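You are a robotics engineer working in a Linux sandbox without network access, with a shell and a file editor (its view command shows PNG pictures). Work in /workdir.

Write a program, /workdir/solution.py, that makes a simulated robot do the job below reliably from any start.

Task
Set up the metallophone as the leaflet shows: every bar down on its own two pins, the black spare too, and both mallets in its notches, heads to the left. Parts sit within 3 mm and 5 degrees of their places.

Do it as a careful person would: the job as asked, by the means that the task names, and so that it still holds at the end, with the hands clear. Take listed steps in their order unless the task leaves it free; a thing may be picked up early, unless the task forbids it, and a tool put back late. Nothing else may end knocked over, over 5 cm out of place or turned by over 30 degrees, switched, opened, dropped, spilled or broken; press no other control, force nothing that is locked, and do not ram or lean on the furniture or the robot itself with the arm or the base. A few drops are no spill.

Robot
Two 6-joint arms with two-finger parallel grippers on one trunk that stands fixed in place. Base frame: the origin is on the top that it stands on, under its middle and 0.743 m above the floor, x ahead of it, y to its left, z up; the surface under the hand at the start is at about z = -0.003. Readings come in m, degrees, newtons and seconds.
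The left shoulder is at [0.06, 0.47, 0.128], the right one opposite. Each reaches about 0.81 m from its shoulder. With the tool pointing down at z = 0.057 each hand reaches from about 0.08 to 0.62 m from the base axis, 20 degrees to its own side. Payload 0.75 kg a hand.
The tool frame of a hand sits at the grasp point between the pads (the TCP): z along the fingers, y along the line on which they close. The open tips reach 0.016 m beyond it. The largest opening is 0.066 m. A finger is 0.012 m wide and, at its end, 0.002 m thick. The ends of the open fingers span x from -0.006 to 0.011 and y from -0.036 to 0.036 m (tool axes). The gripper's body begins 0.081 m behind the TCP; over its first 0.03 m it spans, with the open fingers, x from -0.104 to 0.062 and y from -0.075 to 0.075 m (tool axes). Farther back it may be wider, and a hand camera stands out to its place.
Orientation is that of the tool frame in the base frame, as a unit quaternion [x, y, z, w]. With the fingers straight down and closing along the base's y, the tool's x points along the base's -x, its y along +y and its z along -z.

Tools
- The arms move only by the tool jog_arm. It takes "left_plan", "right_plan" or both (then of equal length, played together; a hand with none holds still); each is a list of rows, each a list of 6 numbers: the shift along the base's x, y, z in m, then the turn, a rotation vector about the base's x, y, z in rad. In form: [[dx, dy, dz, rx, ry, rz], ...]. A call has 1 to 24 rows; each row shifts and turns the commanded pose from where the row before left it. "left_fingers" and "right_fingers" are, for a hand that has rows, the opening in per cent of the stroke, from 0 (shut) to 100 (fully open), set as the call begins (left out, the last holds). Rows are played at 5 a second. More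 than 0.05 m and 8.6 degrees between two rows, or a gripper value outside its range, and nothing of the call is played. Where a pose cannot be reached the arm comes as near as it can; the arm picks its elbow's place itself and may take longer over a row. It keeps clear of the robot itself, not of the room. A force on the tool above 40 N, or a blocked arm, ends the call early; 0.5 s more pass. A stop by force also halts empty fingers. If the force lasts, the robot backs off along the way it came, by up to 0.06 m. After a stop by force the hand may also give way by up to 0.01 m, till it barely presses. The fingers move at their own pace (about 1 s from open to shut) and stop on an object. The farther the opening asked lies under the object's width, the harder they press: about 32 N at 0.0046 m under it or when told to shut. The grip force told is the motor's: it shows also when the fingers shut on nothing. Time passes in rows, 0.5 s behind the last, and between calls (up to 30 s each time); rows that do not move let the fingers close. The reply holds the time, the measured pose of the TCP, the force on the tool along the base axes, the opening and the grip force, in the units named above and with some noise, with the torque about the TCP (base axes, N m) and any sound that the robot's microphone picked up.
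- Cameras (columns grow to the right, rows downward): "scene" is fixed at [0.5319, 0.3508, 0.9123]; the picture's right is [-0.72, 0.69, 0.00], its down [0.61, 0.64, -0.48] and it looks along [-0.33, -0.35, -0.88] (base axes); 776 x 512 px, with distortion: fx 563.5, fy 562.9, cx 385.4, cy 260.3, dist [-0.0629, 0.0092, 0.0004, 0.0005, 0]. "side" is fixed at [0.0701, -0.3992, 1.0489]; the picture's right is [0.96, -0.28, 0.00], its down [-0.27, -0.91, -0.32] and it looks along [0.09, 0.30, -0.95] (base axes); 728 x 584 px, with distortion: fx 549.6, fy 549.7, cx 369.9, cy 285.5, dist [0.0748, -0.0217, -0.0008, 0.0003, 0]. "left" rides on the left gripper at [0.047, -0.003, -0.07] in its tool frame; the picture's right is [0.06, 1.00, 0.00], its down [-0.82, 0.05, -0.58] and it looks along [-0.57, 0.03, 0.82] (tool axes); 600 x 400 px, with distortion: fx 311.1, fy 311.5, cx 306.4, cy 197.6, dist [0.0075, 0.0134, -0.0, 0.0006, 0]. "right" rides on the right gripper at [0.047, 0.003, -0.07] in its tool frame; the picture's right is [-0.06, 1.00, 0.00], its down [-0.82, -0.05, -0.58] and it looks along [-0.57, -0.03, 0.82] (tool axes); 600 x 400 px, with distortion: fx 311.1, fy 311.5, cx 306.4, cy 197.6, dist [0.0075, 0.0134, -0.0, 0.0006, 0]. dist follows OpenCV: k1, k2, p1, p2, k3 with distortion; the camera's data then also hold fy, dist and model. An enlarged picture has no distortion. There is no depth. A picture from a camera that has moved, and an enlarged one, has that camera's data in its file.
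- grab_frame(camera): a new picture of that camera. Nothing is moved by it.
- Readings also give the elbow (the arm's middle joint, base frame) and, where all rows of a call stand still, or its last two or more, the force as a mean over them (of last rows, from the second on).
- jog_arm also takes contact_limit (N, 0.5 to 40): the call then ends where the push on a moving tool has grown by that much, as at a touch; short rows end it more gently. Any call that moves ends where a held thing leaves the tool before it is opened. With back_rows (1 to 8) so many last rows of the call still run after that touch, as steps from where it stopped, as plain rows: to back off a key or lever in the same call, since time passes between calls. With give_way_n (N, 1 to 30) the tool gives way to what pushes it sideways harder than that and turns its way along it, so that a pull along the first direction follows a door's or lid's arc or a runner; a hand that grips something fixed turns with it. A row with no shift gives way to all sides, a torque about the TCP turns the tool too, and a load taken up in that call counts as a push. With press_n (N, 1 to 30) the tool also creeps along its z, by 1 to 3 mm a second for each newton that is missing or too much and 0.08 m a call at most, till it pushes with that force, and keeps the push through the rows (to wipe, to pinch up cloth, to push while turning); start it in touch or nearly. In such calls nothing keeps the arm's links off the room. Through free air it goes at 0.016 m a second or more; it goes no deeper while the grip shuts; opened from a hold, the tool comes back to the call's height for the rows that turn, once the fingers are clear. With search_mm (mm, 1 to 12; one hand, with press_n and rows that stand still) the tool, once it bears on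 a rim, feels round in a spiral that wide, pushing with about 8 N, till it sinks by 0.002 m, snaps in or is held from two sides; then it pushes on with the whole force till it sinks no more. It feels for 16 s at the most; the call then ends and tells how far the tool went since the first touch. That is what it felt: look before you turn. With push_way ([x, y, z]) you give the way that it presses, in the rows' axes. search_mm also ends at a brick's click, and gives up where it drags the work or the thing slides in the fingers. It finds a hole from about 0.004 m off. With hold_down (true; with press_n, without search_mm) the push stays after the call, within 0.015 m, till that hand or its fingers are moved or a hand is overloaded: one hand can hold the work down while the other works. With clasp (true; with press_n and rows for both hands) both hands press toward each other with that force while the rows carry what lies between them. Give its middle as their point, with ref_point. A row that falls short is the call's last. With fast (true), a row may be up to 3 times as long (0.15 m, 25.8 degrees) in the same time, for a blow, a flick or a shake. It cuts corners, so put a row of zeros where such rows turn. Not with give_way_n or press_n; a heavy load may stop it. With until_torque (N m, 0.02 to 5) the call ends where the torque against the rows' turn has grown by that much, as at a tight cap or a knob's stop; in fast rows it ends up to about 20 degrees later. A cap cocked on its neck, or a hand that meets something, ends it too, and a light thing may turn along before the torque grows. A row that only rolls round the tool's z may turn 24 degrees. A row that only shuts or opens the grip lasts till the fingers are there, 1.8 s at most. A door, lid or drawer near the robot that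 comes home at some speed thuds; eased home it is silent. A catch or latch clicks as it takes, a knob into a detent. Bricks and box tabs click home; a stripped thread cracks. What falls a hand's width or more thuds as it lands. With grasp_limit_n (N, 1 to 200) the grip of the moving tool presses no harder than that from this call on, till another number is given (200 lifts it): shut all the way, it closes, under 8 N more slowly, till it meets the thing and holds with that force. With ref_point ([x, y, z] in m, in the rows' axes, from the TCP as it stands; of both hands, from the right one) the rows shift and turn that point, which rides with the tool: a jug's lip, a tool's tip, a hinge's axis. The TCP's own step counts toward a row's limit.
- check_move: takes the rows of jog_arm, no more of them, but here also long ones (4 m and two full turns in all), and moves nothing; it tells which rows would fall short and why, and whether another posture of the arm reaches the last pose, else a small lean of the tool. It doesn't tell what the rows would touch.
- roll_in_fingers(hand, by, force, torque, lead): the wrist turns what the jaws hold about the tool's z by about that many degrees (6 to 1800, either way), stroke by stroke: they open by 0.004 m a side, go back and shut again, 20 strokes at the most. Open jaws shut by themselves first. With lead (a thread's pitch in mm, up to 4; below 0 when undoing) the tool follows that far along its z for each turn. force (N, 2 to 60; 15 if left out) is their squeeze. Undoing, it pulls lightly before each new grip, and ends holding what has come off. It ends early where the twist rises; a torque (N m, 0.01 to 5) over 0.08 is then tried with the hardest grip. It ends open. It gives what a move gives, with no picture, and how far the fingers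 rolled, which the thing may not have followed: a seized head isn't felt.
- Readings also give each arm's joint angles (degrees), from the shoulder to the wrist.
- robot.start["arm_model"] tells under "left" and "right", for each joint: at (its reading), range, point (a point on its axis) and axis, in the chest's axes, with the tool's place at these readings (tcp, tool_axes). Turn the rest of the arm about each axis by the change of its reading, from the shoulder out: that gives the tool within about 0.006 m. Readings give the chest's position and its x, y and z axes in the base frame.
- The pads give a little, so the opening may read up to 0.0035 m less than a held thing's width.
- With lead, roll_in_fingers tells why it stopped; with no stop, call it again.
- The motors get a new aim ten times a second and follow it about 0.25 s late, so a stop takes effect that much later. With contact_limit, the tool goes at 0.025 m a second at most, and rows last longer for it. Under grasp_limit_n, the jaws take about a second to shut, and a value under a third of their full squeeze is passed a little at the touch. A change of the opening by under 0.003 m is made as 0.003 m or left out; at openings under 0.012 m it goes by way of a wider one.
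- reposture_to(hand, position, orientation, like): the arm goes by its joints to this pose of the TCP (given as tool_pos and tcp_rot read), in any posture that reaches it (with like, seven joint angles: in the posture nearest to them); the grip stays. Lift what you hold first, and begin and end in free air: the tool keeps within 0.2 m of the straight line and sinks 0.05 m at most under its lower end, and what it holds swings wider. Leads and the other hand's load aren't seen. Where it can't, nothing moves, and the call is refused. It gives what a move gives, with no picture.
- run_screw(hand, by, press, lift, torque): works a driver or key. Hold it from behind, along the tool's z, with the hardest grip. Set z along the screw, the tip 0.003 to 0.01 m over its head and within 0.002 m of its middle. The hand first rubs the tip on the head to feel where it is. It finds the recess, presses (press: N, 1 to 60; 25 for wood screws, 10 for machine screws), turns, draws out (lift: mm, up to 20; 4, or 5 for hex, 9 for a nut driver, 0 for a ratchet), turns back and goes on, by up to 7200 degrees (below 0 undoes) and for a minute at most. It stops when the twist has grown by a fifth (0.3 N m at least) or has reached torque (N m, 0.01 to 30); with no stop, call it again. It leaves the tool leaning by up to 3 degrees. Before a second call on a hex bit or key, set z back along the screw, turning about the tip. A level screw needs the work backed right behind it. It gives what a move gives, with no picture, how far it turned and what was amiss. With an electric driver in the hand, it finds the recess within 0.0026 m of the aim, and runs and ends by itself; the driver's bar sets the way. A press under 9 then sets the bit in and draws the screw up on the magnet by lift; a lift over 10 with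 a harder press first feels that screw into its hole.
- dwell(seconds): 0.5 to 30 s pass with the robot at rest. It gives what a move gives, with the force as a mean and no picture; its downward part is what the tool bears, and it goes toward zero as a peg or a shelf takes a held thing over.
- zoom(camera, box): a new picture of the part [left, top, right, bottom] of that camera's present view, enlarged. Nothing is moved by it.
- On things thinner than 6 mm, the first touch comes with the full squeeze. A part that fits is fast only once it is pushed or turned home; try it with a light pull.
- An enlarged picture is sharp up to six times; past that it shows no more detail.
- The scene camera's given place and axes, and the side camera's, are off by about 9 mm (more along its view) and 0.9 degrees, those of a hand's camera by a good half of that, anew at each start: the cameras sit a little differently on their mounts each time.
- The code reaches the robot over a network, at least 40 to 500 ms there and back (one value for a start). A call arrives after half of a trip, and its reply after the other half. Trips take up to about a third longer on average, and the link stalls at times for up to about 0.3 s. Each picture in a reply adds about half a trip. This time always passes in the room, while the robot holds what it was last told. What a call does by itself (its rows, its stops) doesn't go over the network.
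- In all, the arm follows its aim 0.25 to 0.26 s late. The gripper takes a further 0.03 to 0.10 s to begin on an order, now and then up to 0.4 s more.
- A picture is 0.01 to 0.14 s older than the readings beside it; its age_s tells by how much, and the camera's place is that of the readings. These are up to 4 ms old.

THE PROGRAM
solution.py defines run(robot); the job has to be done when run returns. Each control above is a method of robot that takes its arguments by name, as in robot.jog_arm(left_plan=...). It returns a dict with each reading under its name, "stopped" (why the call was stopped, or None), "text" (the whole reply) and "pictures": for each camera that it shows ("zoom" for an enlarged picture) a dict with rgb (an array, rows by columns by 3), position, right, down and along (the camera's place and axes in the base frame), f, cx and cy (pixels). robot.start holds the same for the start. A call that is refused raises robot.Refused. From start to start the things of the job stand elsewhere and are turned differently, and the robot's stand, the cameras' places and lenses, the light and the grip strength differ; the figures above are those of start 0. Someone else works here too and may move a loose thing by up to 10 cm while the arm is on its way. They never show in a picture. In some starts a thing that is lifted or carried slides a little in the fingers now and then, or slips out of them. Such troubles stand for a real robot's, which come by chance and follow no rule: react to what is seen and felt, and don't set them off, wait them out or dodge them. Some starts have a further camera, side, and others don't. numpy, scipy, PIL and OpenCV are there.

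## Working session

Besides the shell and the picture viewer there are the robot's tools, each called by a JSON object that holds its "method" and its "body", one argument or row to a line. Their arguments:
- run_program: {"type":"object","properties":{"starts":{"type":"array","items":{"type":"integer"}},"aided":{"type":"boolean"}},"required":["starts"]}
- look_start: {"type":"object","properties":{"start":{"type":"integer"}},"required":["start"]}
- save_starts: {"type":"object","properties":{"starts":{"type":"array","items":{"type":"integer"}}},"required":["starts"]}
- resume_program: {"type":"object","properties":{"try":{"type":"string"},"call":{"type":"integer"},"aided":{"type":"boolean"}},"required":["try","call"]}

Start 0 reads:
time: 0.0
left_tool_pos: [0.3283, 0.1274, 0.2111]
left_tcp_rot: [0.003, 1.0, 0.009, -0.008]
left_force: [-0.4, -0.2, 0.8]
left_torque: [0.03, -0.01, 0.03]
left_gripper_width: 0.066
left_grip_force: 0.0
left_joint angles: [51.9, 16.1, 0.0, 71.8, 0.1, 93.5, 51.5]
left_elbow: [0.147, 0.3599, 0.3999]
right_tool_pos: [0.3288, -0.1247, 0.2518]
right_tcp_rot: [-0.004, 1.0, -0.01, -0.009]
right_force: [0.7, 0.6, 0.8]
right_torque: [0.03, 0.0, 0.01]
right_gripper_width: 0.066
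right_grip_force: 0.1
right_joint angles: [52.1, 17.7, 0.0, 61.6, 0.1, 102.2, 51.6]
right_elbow: [0.151, -0.3528, 0.3959]
chest position: [-0.0001, 0.0002, 0.128]
chest axes: [[1.0, -0.0002, 0.0], [0.0002, 1.0, 0.0], [0.0, 0.0, 1.0]]
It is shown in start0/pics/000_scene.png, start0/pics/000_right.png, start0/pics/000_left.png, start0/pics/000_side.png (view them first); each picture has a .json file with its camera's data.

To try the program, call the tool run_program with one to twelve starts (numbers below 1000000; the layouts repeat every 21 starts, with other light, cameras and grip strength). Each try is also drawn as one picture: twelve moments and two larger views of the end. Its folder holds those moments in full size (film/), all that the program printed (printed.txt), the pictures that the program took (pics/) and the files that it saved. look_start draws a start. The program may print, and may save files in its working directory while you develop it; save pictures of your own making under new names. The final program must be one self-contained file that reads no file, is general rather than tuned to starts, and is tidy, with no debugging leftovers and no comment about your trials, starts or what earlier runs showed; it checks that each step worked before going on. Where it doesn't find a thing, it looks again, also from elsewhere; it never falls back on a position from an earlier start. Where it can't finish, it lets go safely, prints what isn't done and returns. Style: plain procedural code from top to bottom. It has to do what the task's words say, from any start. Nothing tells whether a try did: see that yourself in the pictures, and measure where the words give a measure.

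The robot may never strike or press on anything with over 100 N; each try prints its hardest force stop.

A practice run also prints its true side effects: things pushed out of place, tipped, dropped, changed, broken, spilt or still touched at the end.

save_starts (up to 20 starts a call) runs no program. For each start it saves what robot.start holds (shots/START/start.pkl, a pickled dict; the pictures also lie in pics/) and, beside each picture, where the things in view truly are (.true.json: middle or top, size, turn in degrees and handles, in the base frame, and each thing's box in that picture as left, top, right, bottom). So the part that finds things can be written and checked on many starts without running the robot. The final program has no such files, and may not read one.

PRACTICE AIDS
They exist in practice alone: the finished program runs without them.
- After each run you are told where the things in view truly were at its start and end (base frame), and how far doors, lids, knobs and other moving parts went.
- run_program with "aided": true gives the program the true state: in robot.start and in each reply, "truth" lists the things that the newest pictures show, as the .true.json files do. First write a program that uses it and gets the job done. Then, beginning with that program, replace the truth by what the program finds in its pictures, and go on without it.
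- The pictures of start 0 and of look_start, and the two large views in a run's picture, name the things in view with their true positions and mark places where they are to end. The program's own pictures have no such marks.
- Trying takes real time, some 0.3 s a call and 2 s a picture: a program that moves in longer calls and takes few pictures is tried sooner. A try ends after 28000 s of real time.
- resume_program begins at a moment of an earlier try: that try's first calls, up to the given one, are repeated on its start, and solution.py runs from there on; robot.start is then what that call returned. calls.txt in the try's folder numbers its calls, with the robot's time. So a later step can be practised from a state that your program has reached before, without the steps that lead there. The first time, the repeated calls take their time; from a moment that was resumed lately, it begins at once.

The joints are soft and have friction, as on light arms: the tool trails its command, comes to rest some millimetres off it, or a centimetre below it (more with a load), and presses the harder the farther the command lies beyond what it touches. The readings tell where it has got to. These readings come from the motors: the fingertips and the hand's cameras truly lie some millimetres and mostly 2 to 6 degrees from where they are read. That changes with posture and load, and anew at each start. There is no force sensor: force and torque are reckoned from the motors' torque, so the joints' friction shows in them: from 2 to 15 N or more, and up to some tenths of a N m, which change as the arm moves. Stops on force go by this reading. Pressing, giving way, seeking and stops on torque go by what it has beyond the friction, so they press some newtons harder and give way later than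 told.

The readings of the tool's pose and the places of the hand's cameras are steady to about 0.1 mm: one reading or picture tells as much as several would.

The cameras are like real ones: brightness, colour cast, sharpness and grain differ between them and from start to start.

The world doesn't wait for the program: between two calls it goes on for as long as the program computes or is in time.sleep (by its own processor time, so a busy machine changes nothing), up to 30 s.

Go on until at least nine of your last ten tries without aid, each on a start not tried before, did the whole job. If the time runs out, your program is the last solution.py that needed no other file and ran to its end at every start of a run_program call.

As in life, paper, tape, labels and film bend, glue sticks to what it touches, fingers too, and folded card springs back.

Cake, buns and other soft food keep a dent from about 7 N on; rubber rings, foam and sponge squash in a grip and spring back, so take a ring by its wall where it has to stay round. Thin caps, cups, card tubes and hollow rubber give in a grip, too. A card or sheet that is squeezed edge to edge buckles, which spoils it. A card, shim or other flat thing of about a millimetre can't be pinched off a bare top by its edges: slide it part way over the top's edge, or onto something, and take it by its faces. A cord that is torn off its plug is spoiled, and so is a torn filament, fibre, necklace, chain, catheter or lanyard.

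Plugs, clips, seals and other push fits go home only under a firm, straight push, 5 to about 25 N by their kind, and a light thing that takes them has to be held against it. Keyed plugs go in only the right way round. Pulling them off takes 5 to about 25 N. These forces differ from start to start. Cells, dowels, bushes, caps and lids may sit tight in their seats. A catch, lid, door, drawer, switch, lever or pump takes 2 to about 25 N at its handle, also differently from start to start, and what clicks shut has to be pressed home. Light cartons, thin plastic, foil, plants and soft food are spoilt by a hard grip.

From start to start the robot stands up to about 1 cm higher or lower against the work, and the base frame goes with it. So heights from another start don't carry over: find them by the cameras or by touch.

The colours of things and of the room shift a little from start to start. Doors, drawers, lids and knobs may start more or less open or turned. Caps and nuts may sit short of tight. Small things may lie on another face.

```bash
cd /workdir; ls -laR . | head -50; cat start0/pics/*.json; nproc; free -g; python3 -c "import cv2, scipy, numpy; print(cv2.__version__, scipy.__version__, numpy.__version__)"
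```

```text
.:
total 16
drwxr-xr-x  4 agent agent 4096 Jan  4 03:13 .
drwxr-xr-x 22 root  root  4096 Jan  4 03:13 ..
drwxr-xr-x  2 agent agent 4096 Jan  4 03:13 pics
drwxr-xr-x  3 agent agent 4096 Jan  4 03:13 start0

./pics:
total 8
drwxr-xr-x 2 agent agent 4096 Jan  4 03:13 .
drwxr-xr-x 4 agent agent 4096 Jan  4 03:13 ..

./start0:
total 12
drwxr-xr-x 3 agent agent 4096 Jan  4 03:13 .
drwxr-xr-x 4 agent agent 4096 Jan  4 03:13 ..
drwxr-xr-x 2 agent agent 4096 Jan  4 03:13 pics

./start0/pics:
total 1804
drwxr-xr-x 2 agent agent   4096 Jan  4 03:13 .
drwxr-xr-x 3 agent agent   4096 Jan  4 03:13 ..
-rw-r--r-- 1 agent agent    271 Jan  1  1970 000_left.json
-rw-r--r-- 1 agent agent 347786 Jan  1  1970 000_left.png
-rw-r--r-- 1 agent agent    275 Jan  1  1970 000_right.json
-rw-r--r-- 1 agent agent 307691 Jan  1  1970 000_right.png
-rw-r--r-- 1 agent agent    275 Jan  1  1970 000_scene.json
-rw-r--r-- 1 agent agent 608161 Jan  1  1970 000_scene.png
-rw-r--r-- 1 agent agent    278 Jan  1  1970 000_side.json
-rw-r--r-- 1 agent agent 549156 Jan  1  1970 000_side.png
{"position": [0.2824, 0.123, 0.2809], "right": [-0.0546, 0.9983, 0.0199], "down": [0.8251, 0.0339, 0.5639], "along": [0.5622, 0.0472, -0.8256], "f": 311.1, "cx": 306.4, "cy": 197.6, "fy": 311.5, "dist": [0.0075, 0.0134, -0.0, 0.0006, 0], "model": "radial", "age_s": 0.03}{"position": [0.2825, -0.1209, 0.322], "right": [0.0514, 0.9985, -0.0193], "down": [0.8259, -0.0318, 0.5629], "along": [0.5615, -0.0448, -0.8263], "f": 311.1, "cx": 306.4, "cy": 197.6, "fy": 311.5, "dist": [0.0075, 0.0134, -0.0, 0.0006, 0], "model": "radial", "age_s": 0.032}{"position": [0.5319, 0.3508, 0.9123], "right": [-0.7245, 0.6893, 0.0], "down": [0.6056, 0.6364, -0.4777], "along": [-0.3293, -0.3461, -0.8785], "f": 563.5, "cx": 385.4, "cy":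 260.3, "fy": 562.9, "dist": [-0.0629, 0.0092, 0.0004, 0.0005, 0], "model": "radial", "age_s": 0.11}{"position": [0.0701, -0.3992, 1.0489], "right": [0.9586, -0.2849, 0.0], "down": [-0.2702, -0.9092, -0.3168], "along": [0.0903, 0.3037, -0.9485], "f": 549.6, "cx": 369.9, "cy": 285.5, "fy": 549.7, "dist": [0.0748, -0.0217, -0.0008, 0.0003, 0], "model": "radial", "age_s": 0.103}2
               total        used        free      shared  buff/cache   available
Mem:               3           0           3           0           0           3
Swap:              0           0           0
4.12.0 1.16.1 2.3.5
```

View /workdir/start0/pics/000_scene.png

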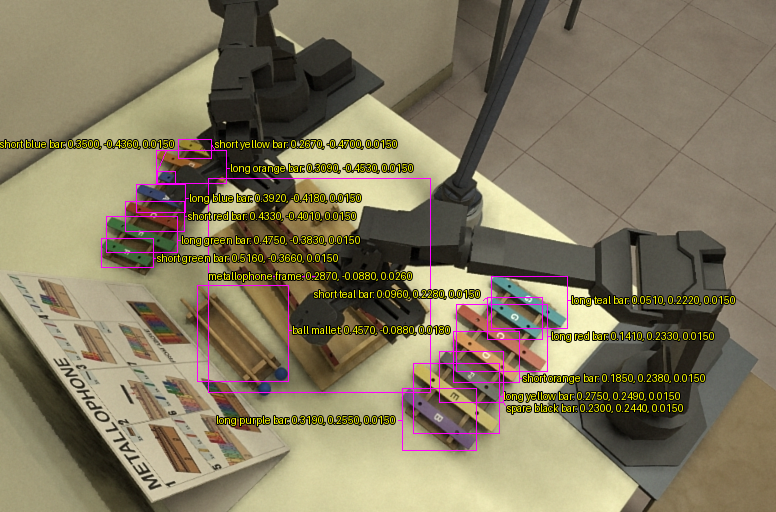

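View /workdir/start0/pics/000_side.png

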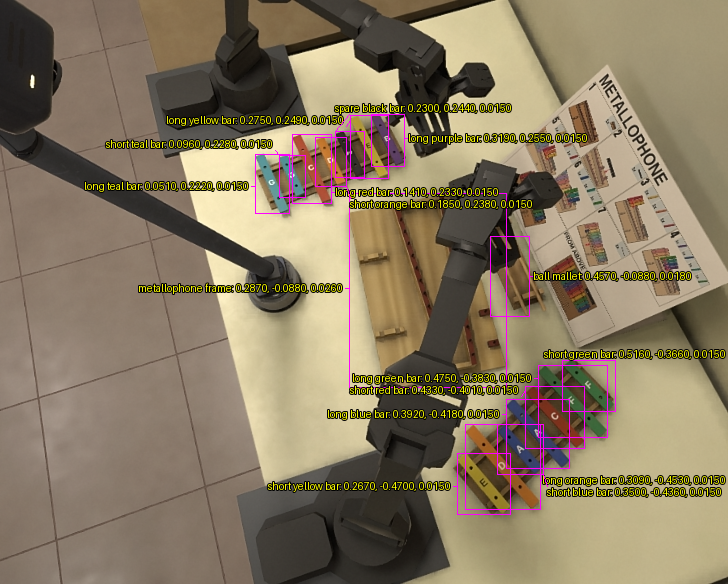

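View /workdir/start0/pics/000_left.png

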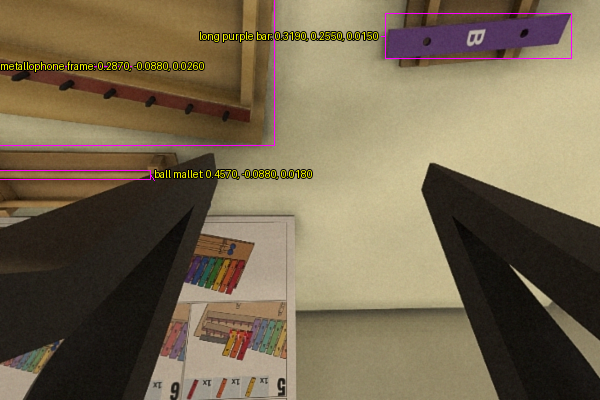

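View /workdir/start0/pics/000_right.png

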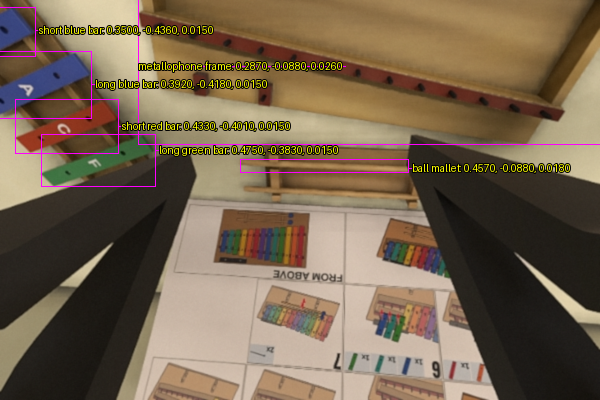

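{"method": "save_starts", "body": {
  "starts": [0,1,2,3,4,5,6,7,8,9,10]
}}

```text
shots/0: start.pkl, pics/000_scene.true.json, pics/000_right.true.json, pics/000_left.true.json, pics/000_side.true.json
shots/1: start.pkl, pics/000_scene.true.json, pics/000_right.true.json, pics/000_left.true.json, pics/000_side.true.json
shots/2: start.pkl, pics/000_scene.true.json, pics/000_right.true.json, pics/000_left.true.json, pics/000_side.true.json
shots/3: start.pkl, pics/000_scene.true.json, pics/000_right.true.json, pics/000_left.true.json, pics/000_side.true.json
shots/4: start.pkl, pics/000_scene.true.json, pics/000_right.true.json, pics/000_left.true.json, pics/000_side.true.json
shots/5: start.pkl, pics/000_scene.true.json, pics/000_right.true.json, pics/000_left.true.json, pics/000_side.true.json
shots/6: start.pkl, pics/000_scene.true.json, pics/000_right.true.json, pics/000_left.true.json, pics/000_side.true.json
shots/7: start.pkl, pics/000_scene.true.json, pics/000_right.true.json, pics/000_left.true.json, pics/000_side.true.json
shots/8: start.pkl, pics/000_scene.true.json, pics/000_right.true.json, pics/000_left.true.json, pics/000_side.true.json
shots/9: start.pkl, pics/000_scene.true.json, pics/000_right.true.json, pics/000_left.true.json, pics/000_side.true.json
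shots/10: start.pkl, pics/000_scene.true.json, pics/000_right.true.json, pics/000_left.true.json, pics/000_side.true.json
```

```bash
cd /workdir; ls -R shots/0 shots/1; cat shots/0/pics/000_scene.true.json; python3 -c "
import pickle
d=pickle.load(open('shots/0/start.pkl','rb'))
for k,v in d.items():
    if k=='pictures':
        for c,p in v.items(): print(c,{a:(b if a!='rgb' else b.shape) for a,b in p.items()})
    else: print(k,repr(v))
"
```

```text
shots/0:
pics
start.pkl

shots/0/pics:
000_left.json
000_left.png
000_left.true.json
000_right.json
000_right.png
000_right.true.json
000_scene.json
000_scene.png
000_scene.true.json
000_side.json
000_side.png
000_side.true.json

shots/1:
pics
start.pkl

shots/1/pics:
000_left.json
000_left.png
000_left.true.json
000_right.json
000_right.png
000_right.true.json
000_scene.json
000_scene.png
000_scene.true.json
000_side.json
000_side.png
000_side.true.json
{"time_s": 0.0, "things": [{"name": "metallophone frame", "centre": [0.287, -0.088, 0.026], "size": [0.38, 0.236, 0.058], "yaw": -96.0, "tilt": 0, "foot_top_z": [-0.003, 0.055], "box": [208, 178, 430, 392]}, {"name": "long red bar", "centre": [0.141, 0.233, 0.015], "size": [0.02, 0.172, 0.005], "yaw": 7.0, "tilt": 0, "foot_top_z": [0.013, 0.018], "box": [456, 304, 547, 371]}, {"name": "long orange bar", "centre": [0.309, -0.453, 0.015], "size": [0.02, 0.165, 0.005], "yaw": 23.0, "tilt": 0, "foot_top_z": [0.013, 0.018], "box": [156, 150, 226, 183]}, {"name": "long yellow bar", "centre": [0.275, 0.249, 0.015], "size": [0.02, 0.159, 0.005], "yaw": 7.0, "tilt": 0, "foot_top_z": [0.013, 0.018], "box": [413, 363, 499, 433]}, {"name": "long green bar", "centre": [0.475, -0.383, 0.015], "size": [0.02, 0.152, 0.005], "yaw": 23.0, "tilt": 0, "foot_top_z": [0.013, 0.018], "box":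 [106, 216, 177, 252]}, {"name": "long teal bar", "centre": [0.051, 0.222, 0.015], "size": [0.02, 0.146, 0.005], "yaw": 7.0, "tilt": 0, "foot_top_z": [0.013, 0.018], "box": [491, 276, 567, 328]}, {"name": "long blue bar", "centre": [0.392, -0.418, 0.015], "size": [0.02, 0.139, 0.005], "yaw": 23.0, "tilt": 0, "foot_top_z": [0.013, 0.018], "box": [136, 184, 185, 212]}, {"name": "long purple bar", "centre": [0.319, 0.255, 0.015], "size": [0.02, 0.133, 0.005], "yaw": 7.0, "tilt": 0, "foot_top_z": [0.013, 0.018], "box": [402, 388, 476, 450]}, {"name": "short red bar", "centre": [0.433, -0.401, 0.015], "size": [0.02, 0.126, 0.005], "yaw": 23.0, "tilt": 0, "foot_top_z": [0.013, 0.018], "box": [125, 201, 184, 231]}, {"name": "short orange bar", "centre": [0.185, 0.238, 0.015], "size": [0.02, 0.12, 0.005], "yaw": 7.0, "tilt": 0, "foot_top_z": [0.013, 0.018], "box": [453, 331, 519, 382]}, {"name": "short yellow bar", "centre": [0.267, -0.47, 0.015], "size": [0.02, 0.113, 0.005], "yaw": 23.0, "tilt": 0, "foot_top_z": [0.013, 0.018], "box": [178, 139, 211, 158]}, {"name": "short green bar", "centre": [0.516, -0.366, 0.015], "size": [0.02, 0.107, 0.005], "yaw": 23.0, "tilt": 0, "foot_top_z": [0.013, 0.018], "box": [101, 238, 153, 267]}, {"name": "short teal bar", "centre": [0.096, 0.228, 0.015], "size": [0.02, 0.1, 0.005], "yaw": 7.0, "tilt": 0, "foot_top_z": [0.013, 0.018], "box": [487, 297, 542, 339]}, {"name": "short blue bar", "centre": [0.35, -0.436, 0.015], "size": [0.02, 0.094, 0.005], "yaw": 23.0, "tilt": 0, "foot_top_z": [0.013, 0.018], "box": [157, 171, 175, 183]}, {"name": "spare black bar", "centre": [0.23, 0.244, 0.015], "size": [0.02, 0.114, 0.005], "yaw": 7.0, "tilt": 0, "foot_top_z": [0.013, 0.018], "box": [439, 351, 503, 402]}, {"name": "ball mallet", "centre": [0.457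, -0.088, 0.018], "size": [0.244, 0.022, 0.022], "yaw": -89.0, "tilt": 9, "foot_top_z": [0.005, 0.03], "box": [197, 285, 288, 381]}]}stopped None
text 'time: 0.0\nleft_tool_pos: [0.3283, 0.1274, 0.2111]\nleft_tcp_rot: [0.003, 1.0, 0.009, -0.008]\nleft_force: [-0.4, -0.2, 0.8]\nleft_torque: [0.03, -0.01, 0.03]\nleft_gripper_width: 0.066\nleft_grip_force: 0.0\nleft_joint angles: [51.9, 16.1, 0.0, 71.8, 0.1, 93.5, 51.5]\nleft_elbow: [0.147, 0.3599, 0.3999]\nright_tool_pos: [0.3288, -0.1247, 0.2518]\nright_tcp_rot: [-0.004, 1.0, -0.01, -0.009]\nright_force: [0.7, 0.6, 0.8]\nright_torque: [0.03, 0.0, 0.01]\nright_gripper_width: 0.066\nright_grip_force: 0.1\nright_joint angles: [52.1, 17.7, 0.0, 61.6, 0.1, 102.2, 51.6]\nright_elbow: [0.151, -0.3528, 0.3959]\nchest position: [-0.0001, 0.0002, 0.128]\nchest axes: [[1.0, -0.0002, 0.0], [0.0002, 1.0, 0.0], [0.0, 0.0, 1.0]]'
time 0.0
left_tool_pos [0.3283, 0.1274, 0.2111]
left_tcp_rot [0.003, 1.0, 0.009, -0.008]
left_force [-0.4, -0.2, 0.8]
left_torque [0.03, -0.01, 0.03]
left_gripper_width 0.066
left_grip_force 0.0
left_joint angles [51.9, 16.1, 0.0, 71.8, 0.1, 93.5, 51.5]
left_elbow [0.147, 0.3599, 0.3999]
right_tool_pos [0.3288, -0.1247, 0.2518]
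right_tcp_rot [-0.004, 1.0, -0.01, -0.009]
right_force [0.7, 0.6, 0.8]
right_torque [0.03, 0.0, 0.01]
right_gripper_width 0.066
right_grip_force 0.1
right_joint angles [52.1, 17.7, 0.0, 61.6, 0.1, 102.2, 51.6]
right_elbow [0.151, -0.3528, 0.3959]
chest position [-0.0001, 0.0002, 0.128]
chest axes [[1.0, -0.0002, 0.0], [0.0002, 1.0, 0.0], [0.0, 0.0, 1.0]]
scene {'position': array([0.5319, 0.3508, 0.9123]), 'right': array([-0.7245,  0.6893,  0.    ]), 'down': array([ 0.6056,  0.6364, -0.4777]), 'along': array([-0.3293, -0.3461, -0.8785]), 'f': 563.5, 'cx': 385.4, 'cy': 260.3, 'fy': 562.9, 'dist': array([-0.0629,  0.0092,  0.0004,  0.0005,  0.    ]), 'model': 'radial', 'age_s': 0.11, 'rgb': (512, 776, 3)}
right {'position': array([ 0.2825, -0.1209,  0.322 ]), 'right': array([ 0.0514,  0.9985, -0.0193]), 'down': array([ 0.8259, -0.0318,  0.5629]), 'along': array([ 0.5615, -0.0448, -0.8263]), 'f': 311.1, 'cx': 306.4, 'cy': 197.6, 'fy': 311.5, 'dist': array([ 0.0075,  0.0134, -0.    ,  0.0006,  0.    ]), 'model': 'radial', 'age_s': 0.032, 'rgb': (400, 600, 3)}
left {'position': array([0.2824, 0.123 , 0.2809]), 'right': array([-0.0546,  0.9983,  0.0199]), 'down': array([0.8251, 0.0339, 0.5639]), 'along': array([ 0.5622,  0.0472, -0.8256]), 'f': 311.1, 'cx': 306.4, 'cy': 197.6, 'fy': 311.5, 'dist': array([ 0.0075,  0.0134, -0.    ,  0.0006,  0.    ]), 'model': 'radial', 'age_s': 0.03, 'rgb': (400, 600, 3)}
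side {'position': array([ 0.0701, -0.3992,  1.0489]), 'right': array([ 0.9586, -0.2849,  0.    ]), 'down': array([-0.2702, -0.9092, -0.3168]), 'along': array([ 0.0903,  0.3037, -0.9485]), 'f': 549.6, 'cx': 369.9, 'cy': 285.5, 'fy': 549.7, 'dist': array([ 0.0748, -0.0217, -0.0008,  0.0003,  0.    ]), 'model': 'radial', 'age_s': 0.103, 'rgb': (584, 728, 3)}
arm_model {'left': {'at': [51.88, 16.06, 0.0, 71.82, 0.08, 93.49, 51.51], 'range': [[-175.0, 175.0], [-104.0, 70.0], [0.0, 0.0], [2.0, 178.0], [-175.0, 175.0], [-105.0, 126.0], [-175.0, 175.0]], 'point': [[0.06, 0.47, -0.048], [0.06, 0.47, 0.0], [0.06, 0.47, 0.0], [0.1466, 0.3597, 0.2718], [0.27, 0.2025, 0.2792], [0.3316, 0.1238, 0.2829], [0.33, 0.1257, 0.1782]], 'axis': [[0.0, 0.0, -1.0], [0.7867, 0.6174, 0.0], [0.0, 0.0, 0.0], [0.7867, 0.6174, 0.0], [-0.6169, 0.7862, -0.0369], [0.7867, 0.6173, -0.0015], [0.016, -0.018, 0.9997]], 'slides': [False, False, False, False, False, False, False], 'tcp': [0.3285, 0.1274, 0.0832], 'tool_axes': [[-0.9999, 0.0056, 0.0153], [0.0059, 0.9998, 0.0179], [-0.0152, 0.018, -0.9997]]}, 'right': {'at': [52.06, 17.68, 0.0, 61.61, 0.1, 102.19, 51.6], 'range': [[-175.0, 175.0], [-104.0, 70.0], [0.0, 0.0], [2.0, 178.0], [-175.0, 175.0], [-105.0, 126.0], [-175.0, 175.0]], 'point': [[0.06, -0.47, -0.048], [0.06, -0.47, 0.0], [0.06, -0.47, 0.0], [0.1509, -0.3534, 0.2678], [0.2717, -0.1984, 0.3049], [0.3321, -0.1209, 0.3235], [0.3303, -0.1229, 0.2188]], 'axis': [[0.0, 0.0, 1.0], [-0.7887, 0.6148, 0.0], [0.0, 0.0, 0.0], [-0.7887, 0.6148, 0.0], [0.6041, 0.7749, 0.1858], [-0.7889, 0.6145, 0.0017], [-0.0173, -0.0193, -0.9997]], 'slides': [False, False, False, False, False, False, False], 'tcp': [0.3288, -0.1248, 0.1238], 'tool_axes': [[-0.9998, -0.0074, 0.0166], [-0.0078, 0.9998, -0.0192], [-0.0165, -0.0193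, -0.9997]]}}
```

{"method": "save_starts", "body": {
  "starts": [11,12,13,14,15,16,17,18,19,20]
}}

```text
shots/11: start.pkl, pics/000_scene.true.json, pics/000_right.true.json, pics/000_left.true.json, pics/000_side.true.json
shots/12: start.pkl, pics/000_scene.true.json, pics/000_right.true.json, pics/000_left.true.json, pics/000_side.true.json
shots/13: start.pkl, pics/000_scene.true.json, pics/000_right.true.json, pics/000_left.true.json, pics/000_side.true.json
shots/14: start.pkl, pics/000_scene.true.json, pics/000_right.true.json, pics/000_left.true.json, pics/000_side.true.json
shots/15: start.pkl, pics/000_scene.true.json, pics/000_right.true.json, pics/000_left.true.json, pics/000_side.true.json
shots/16: start.pkl, pics/000_scene.true.json, pics/000_right.true.json, pics/000_left.true.json, pics/000_side.true.json
shots/17: start.pkl, pics/000_scene.true.json, pics/000_right.true.json, pics/000_left.true.json, pics/000_side.true.json
shots/18: start.pkl, pics/000_scene.true.json, pics/000_right.true.json, pics/000_left.true.json, pics/000_side.true.json
shots/19: start.pkl, pics/000_scene.true.json, pics/000_right.true.json, pics/000_left.true.json, pics/000_side.true.json
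shots/20: start.pkl, pics/000_scene.true.json, pics/000_right.true.json, pics/000_left.true.json, pics/000_side.true.json
```

```bash
cd /workdir; python3 -c "
from PIL import Image
import numpy as np
ims=[Image.open(f'shots/{i}/pics/000_scene.png').convert('RGB') for i in range(6)]
W=Image.new('RGB',(800*2,560*3))
for i,im in enumerate(ims): W.paste(im,((i%2)*800,(i//2)*560)); print(im.size)
W.save('m0.png')
"; cat shots/0/pics/000_side.true.json | python3 -m json.tool | grep -c name
```

```text
(776, 512)
(776, 512)
(776, 512)
(776, 512)
(776, 512)
(776, 512)
16
```

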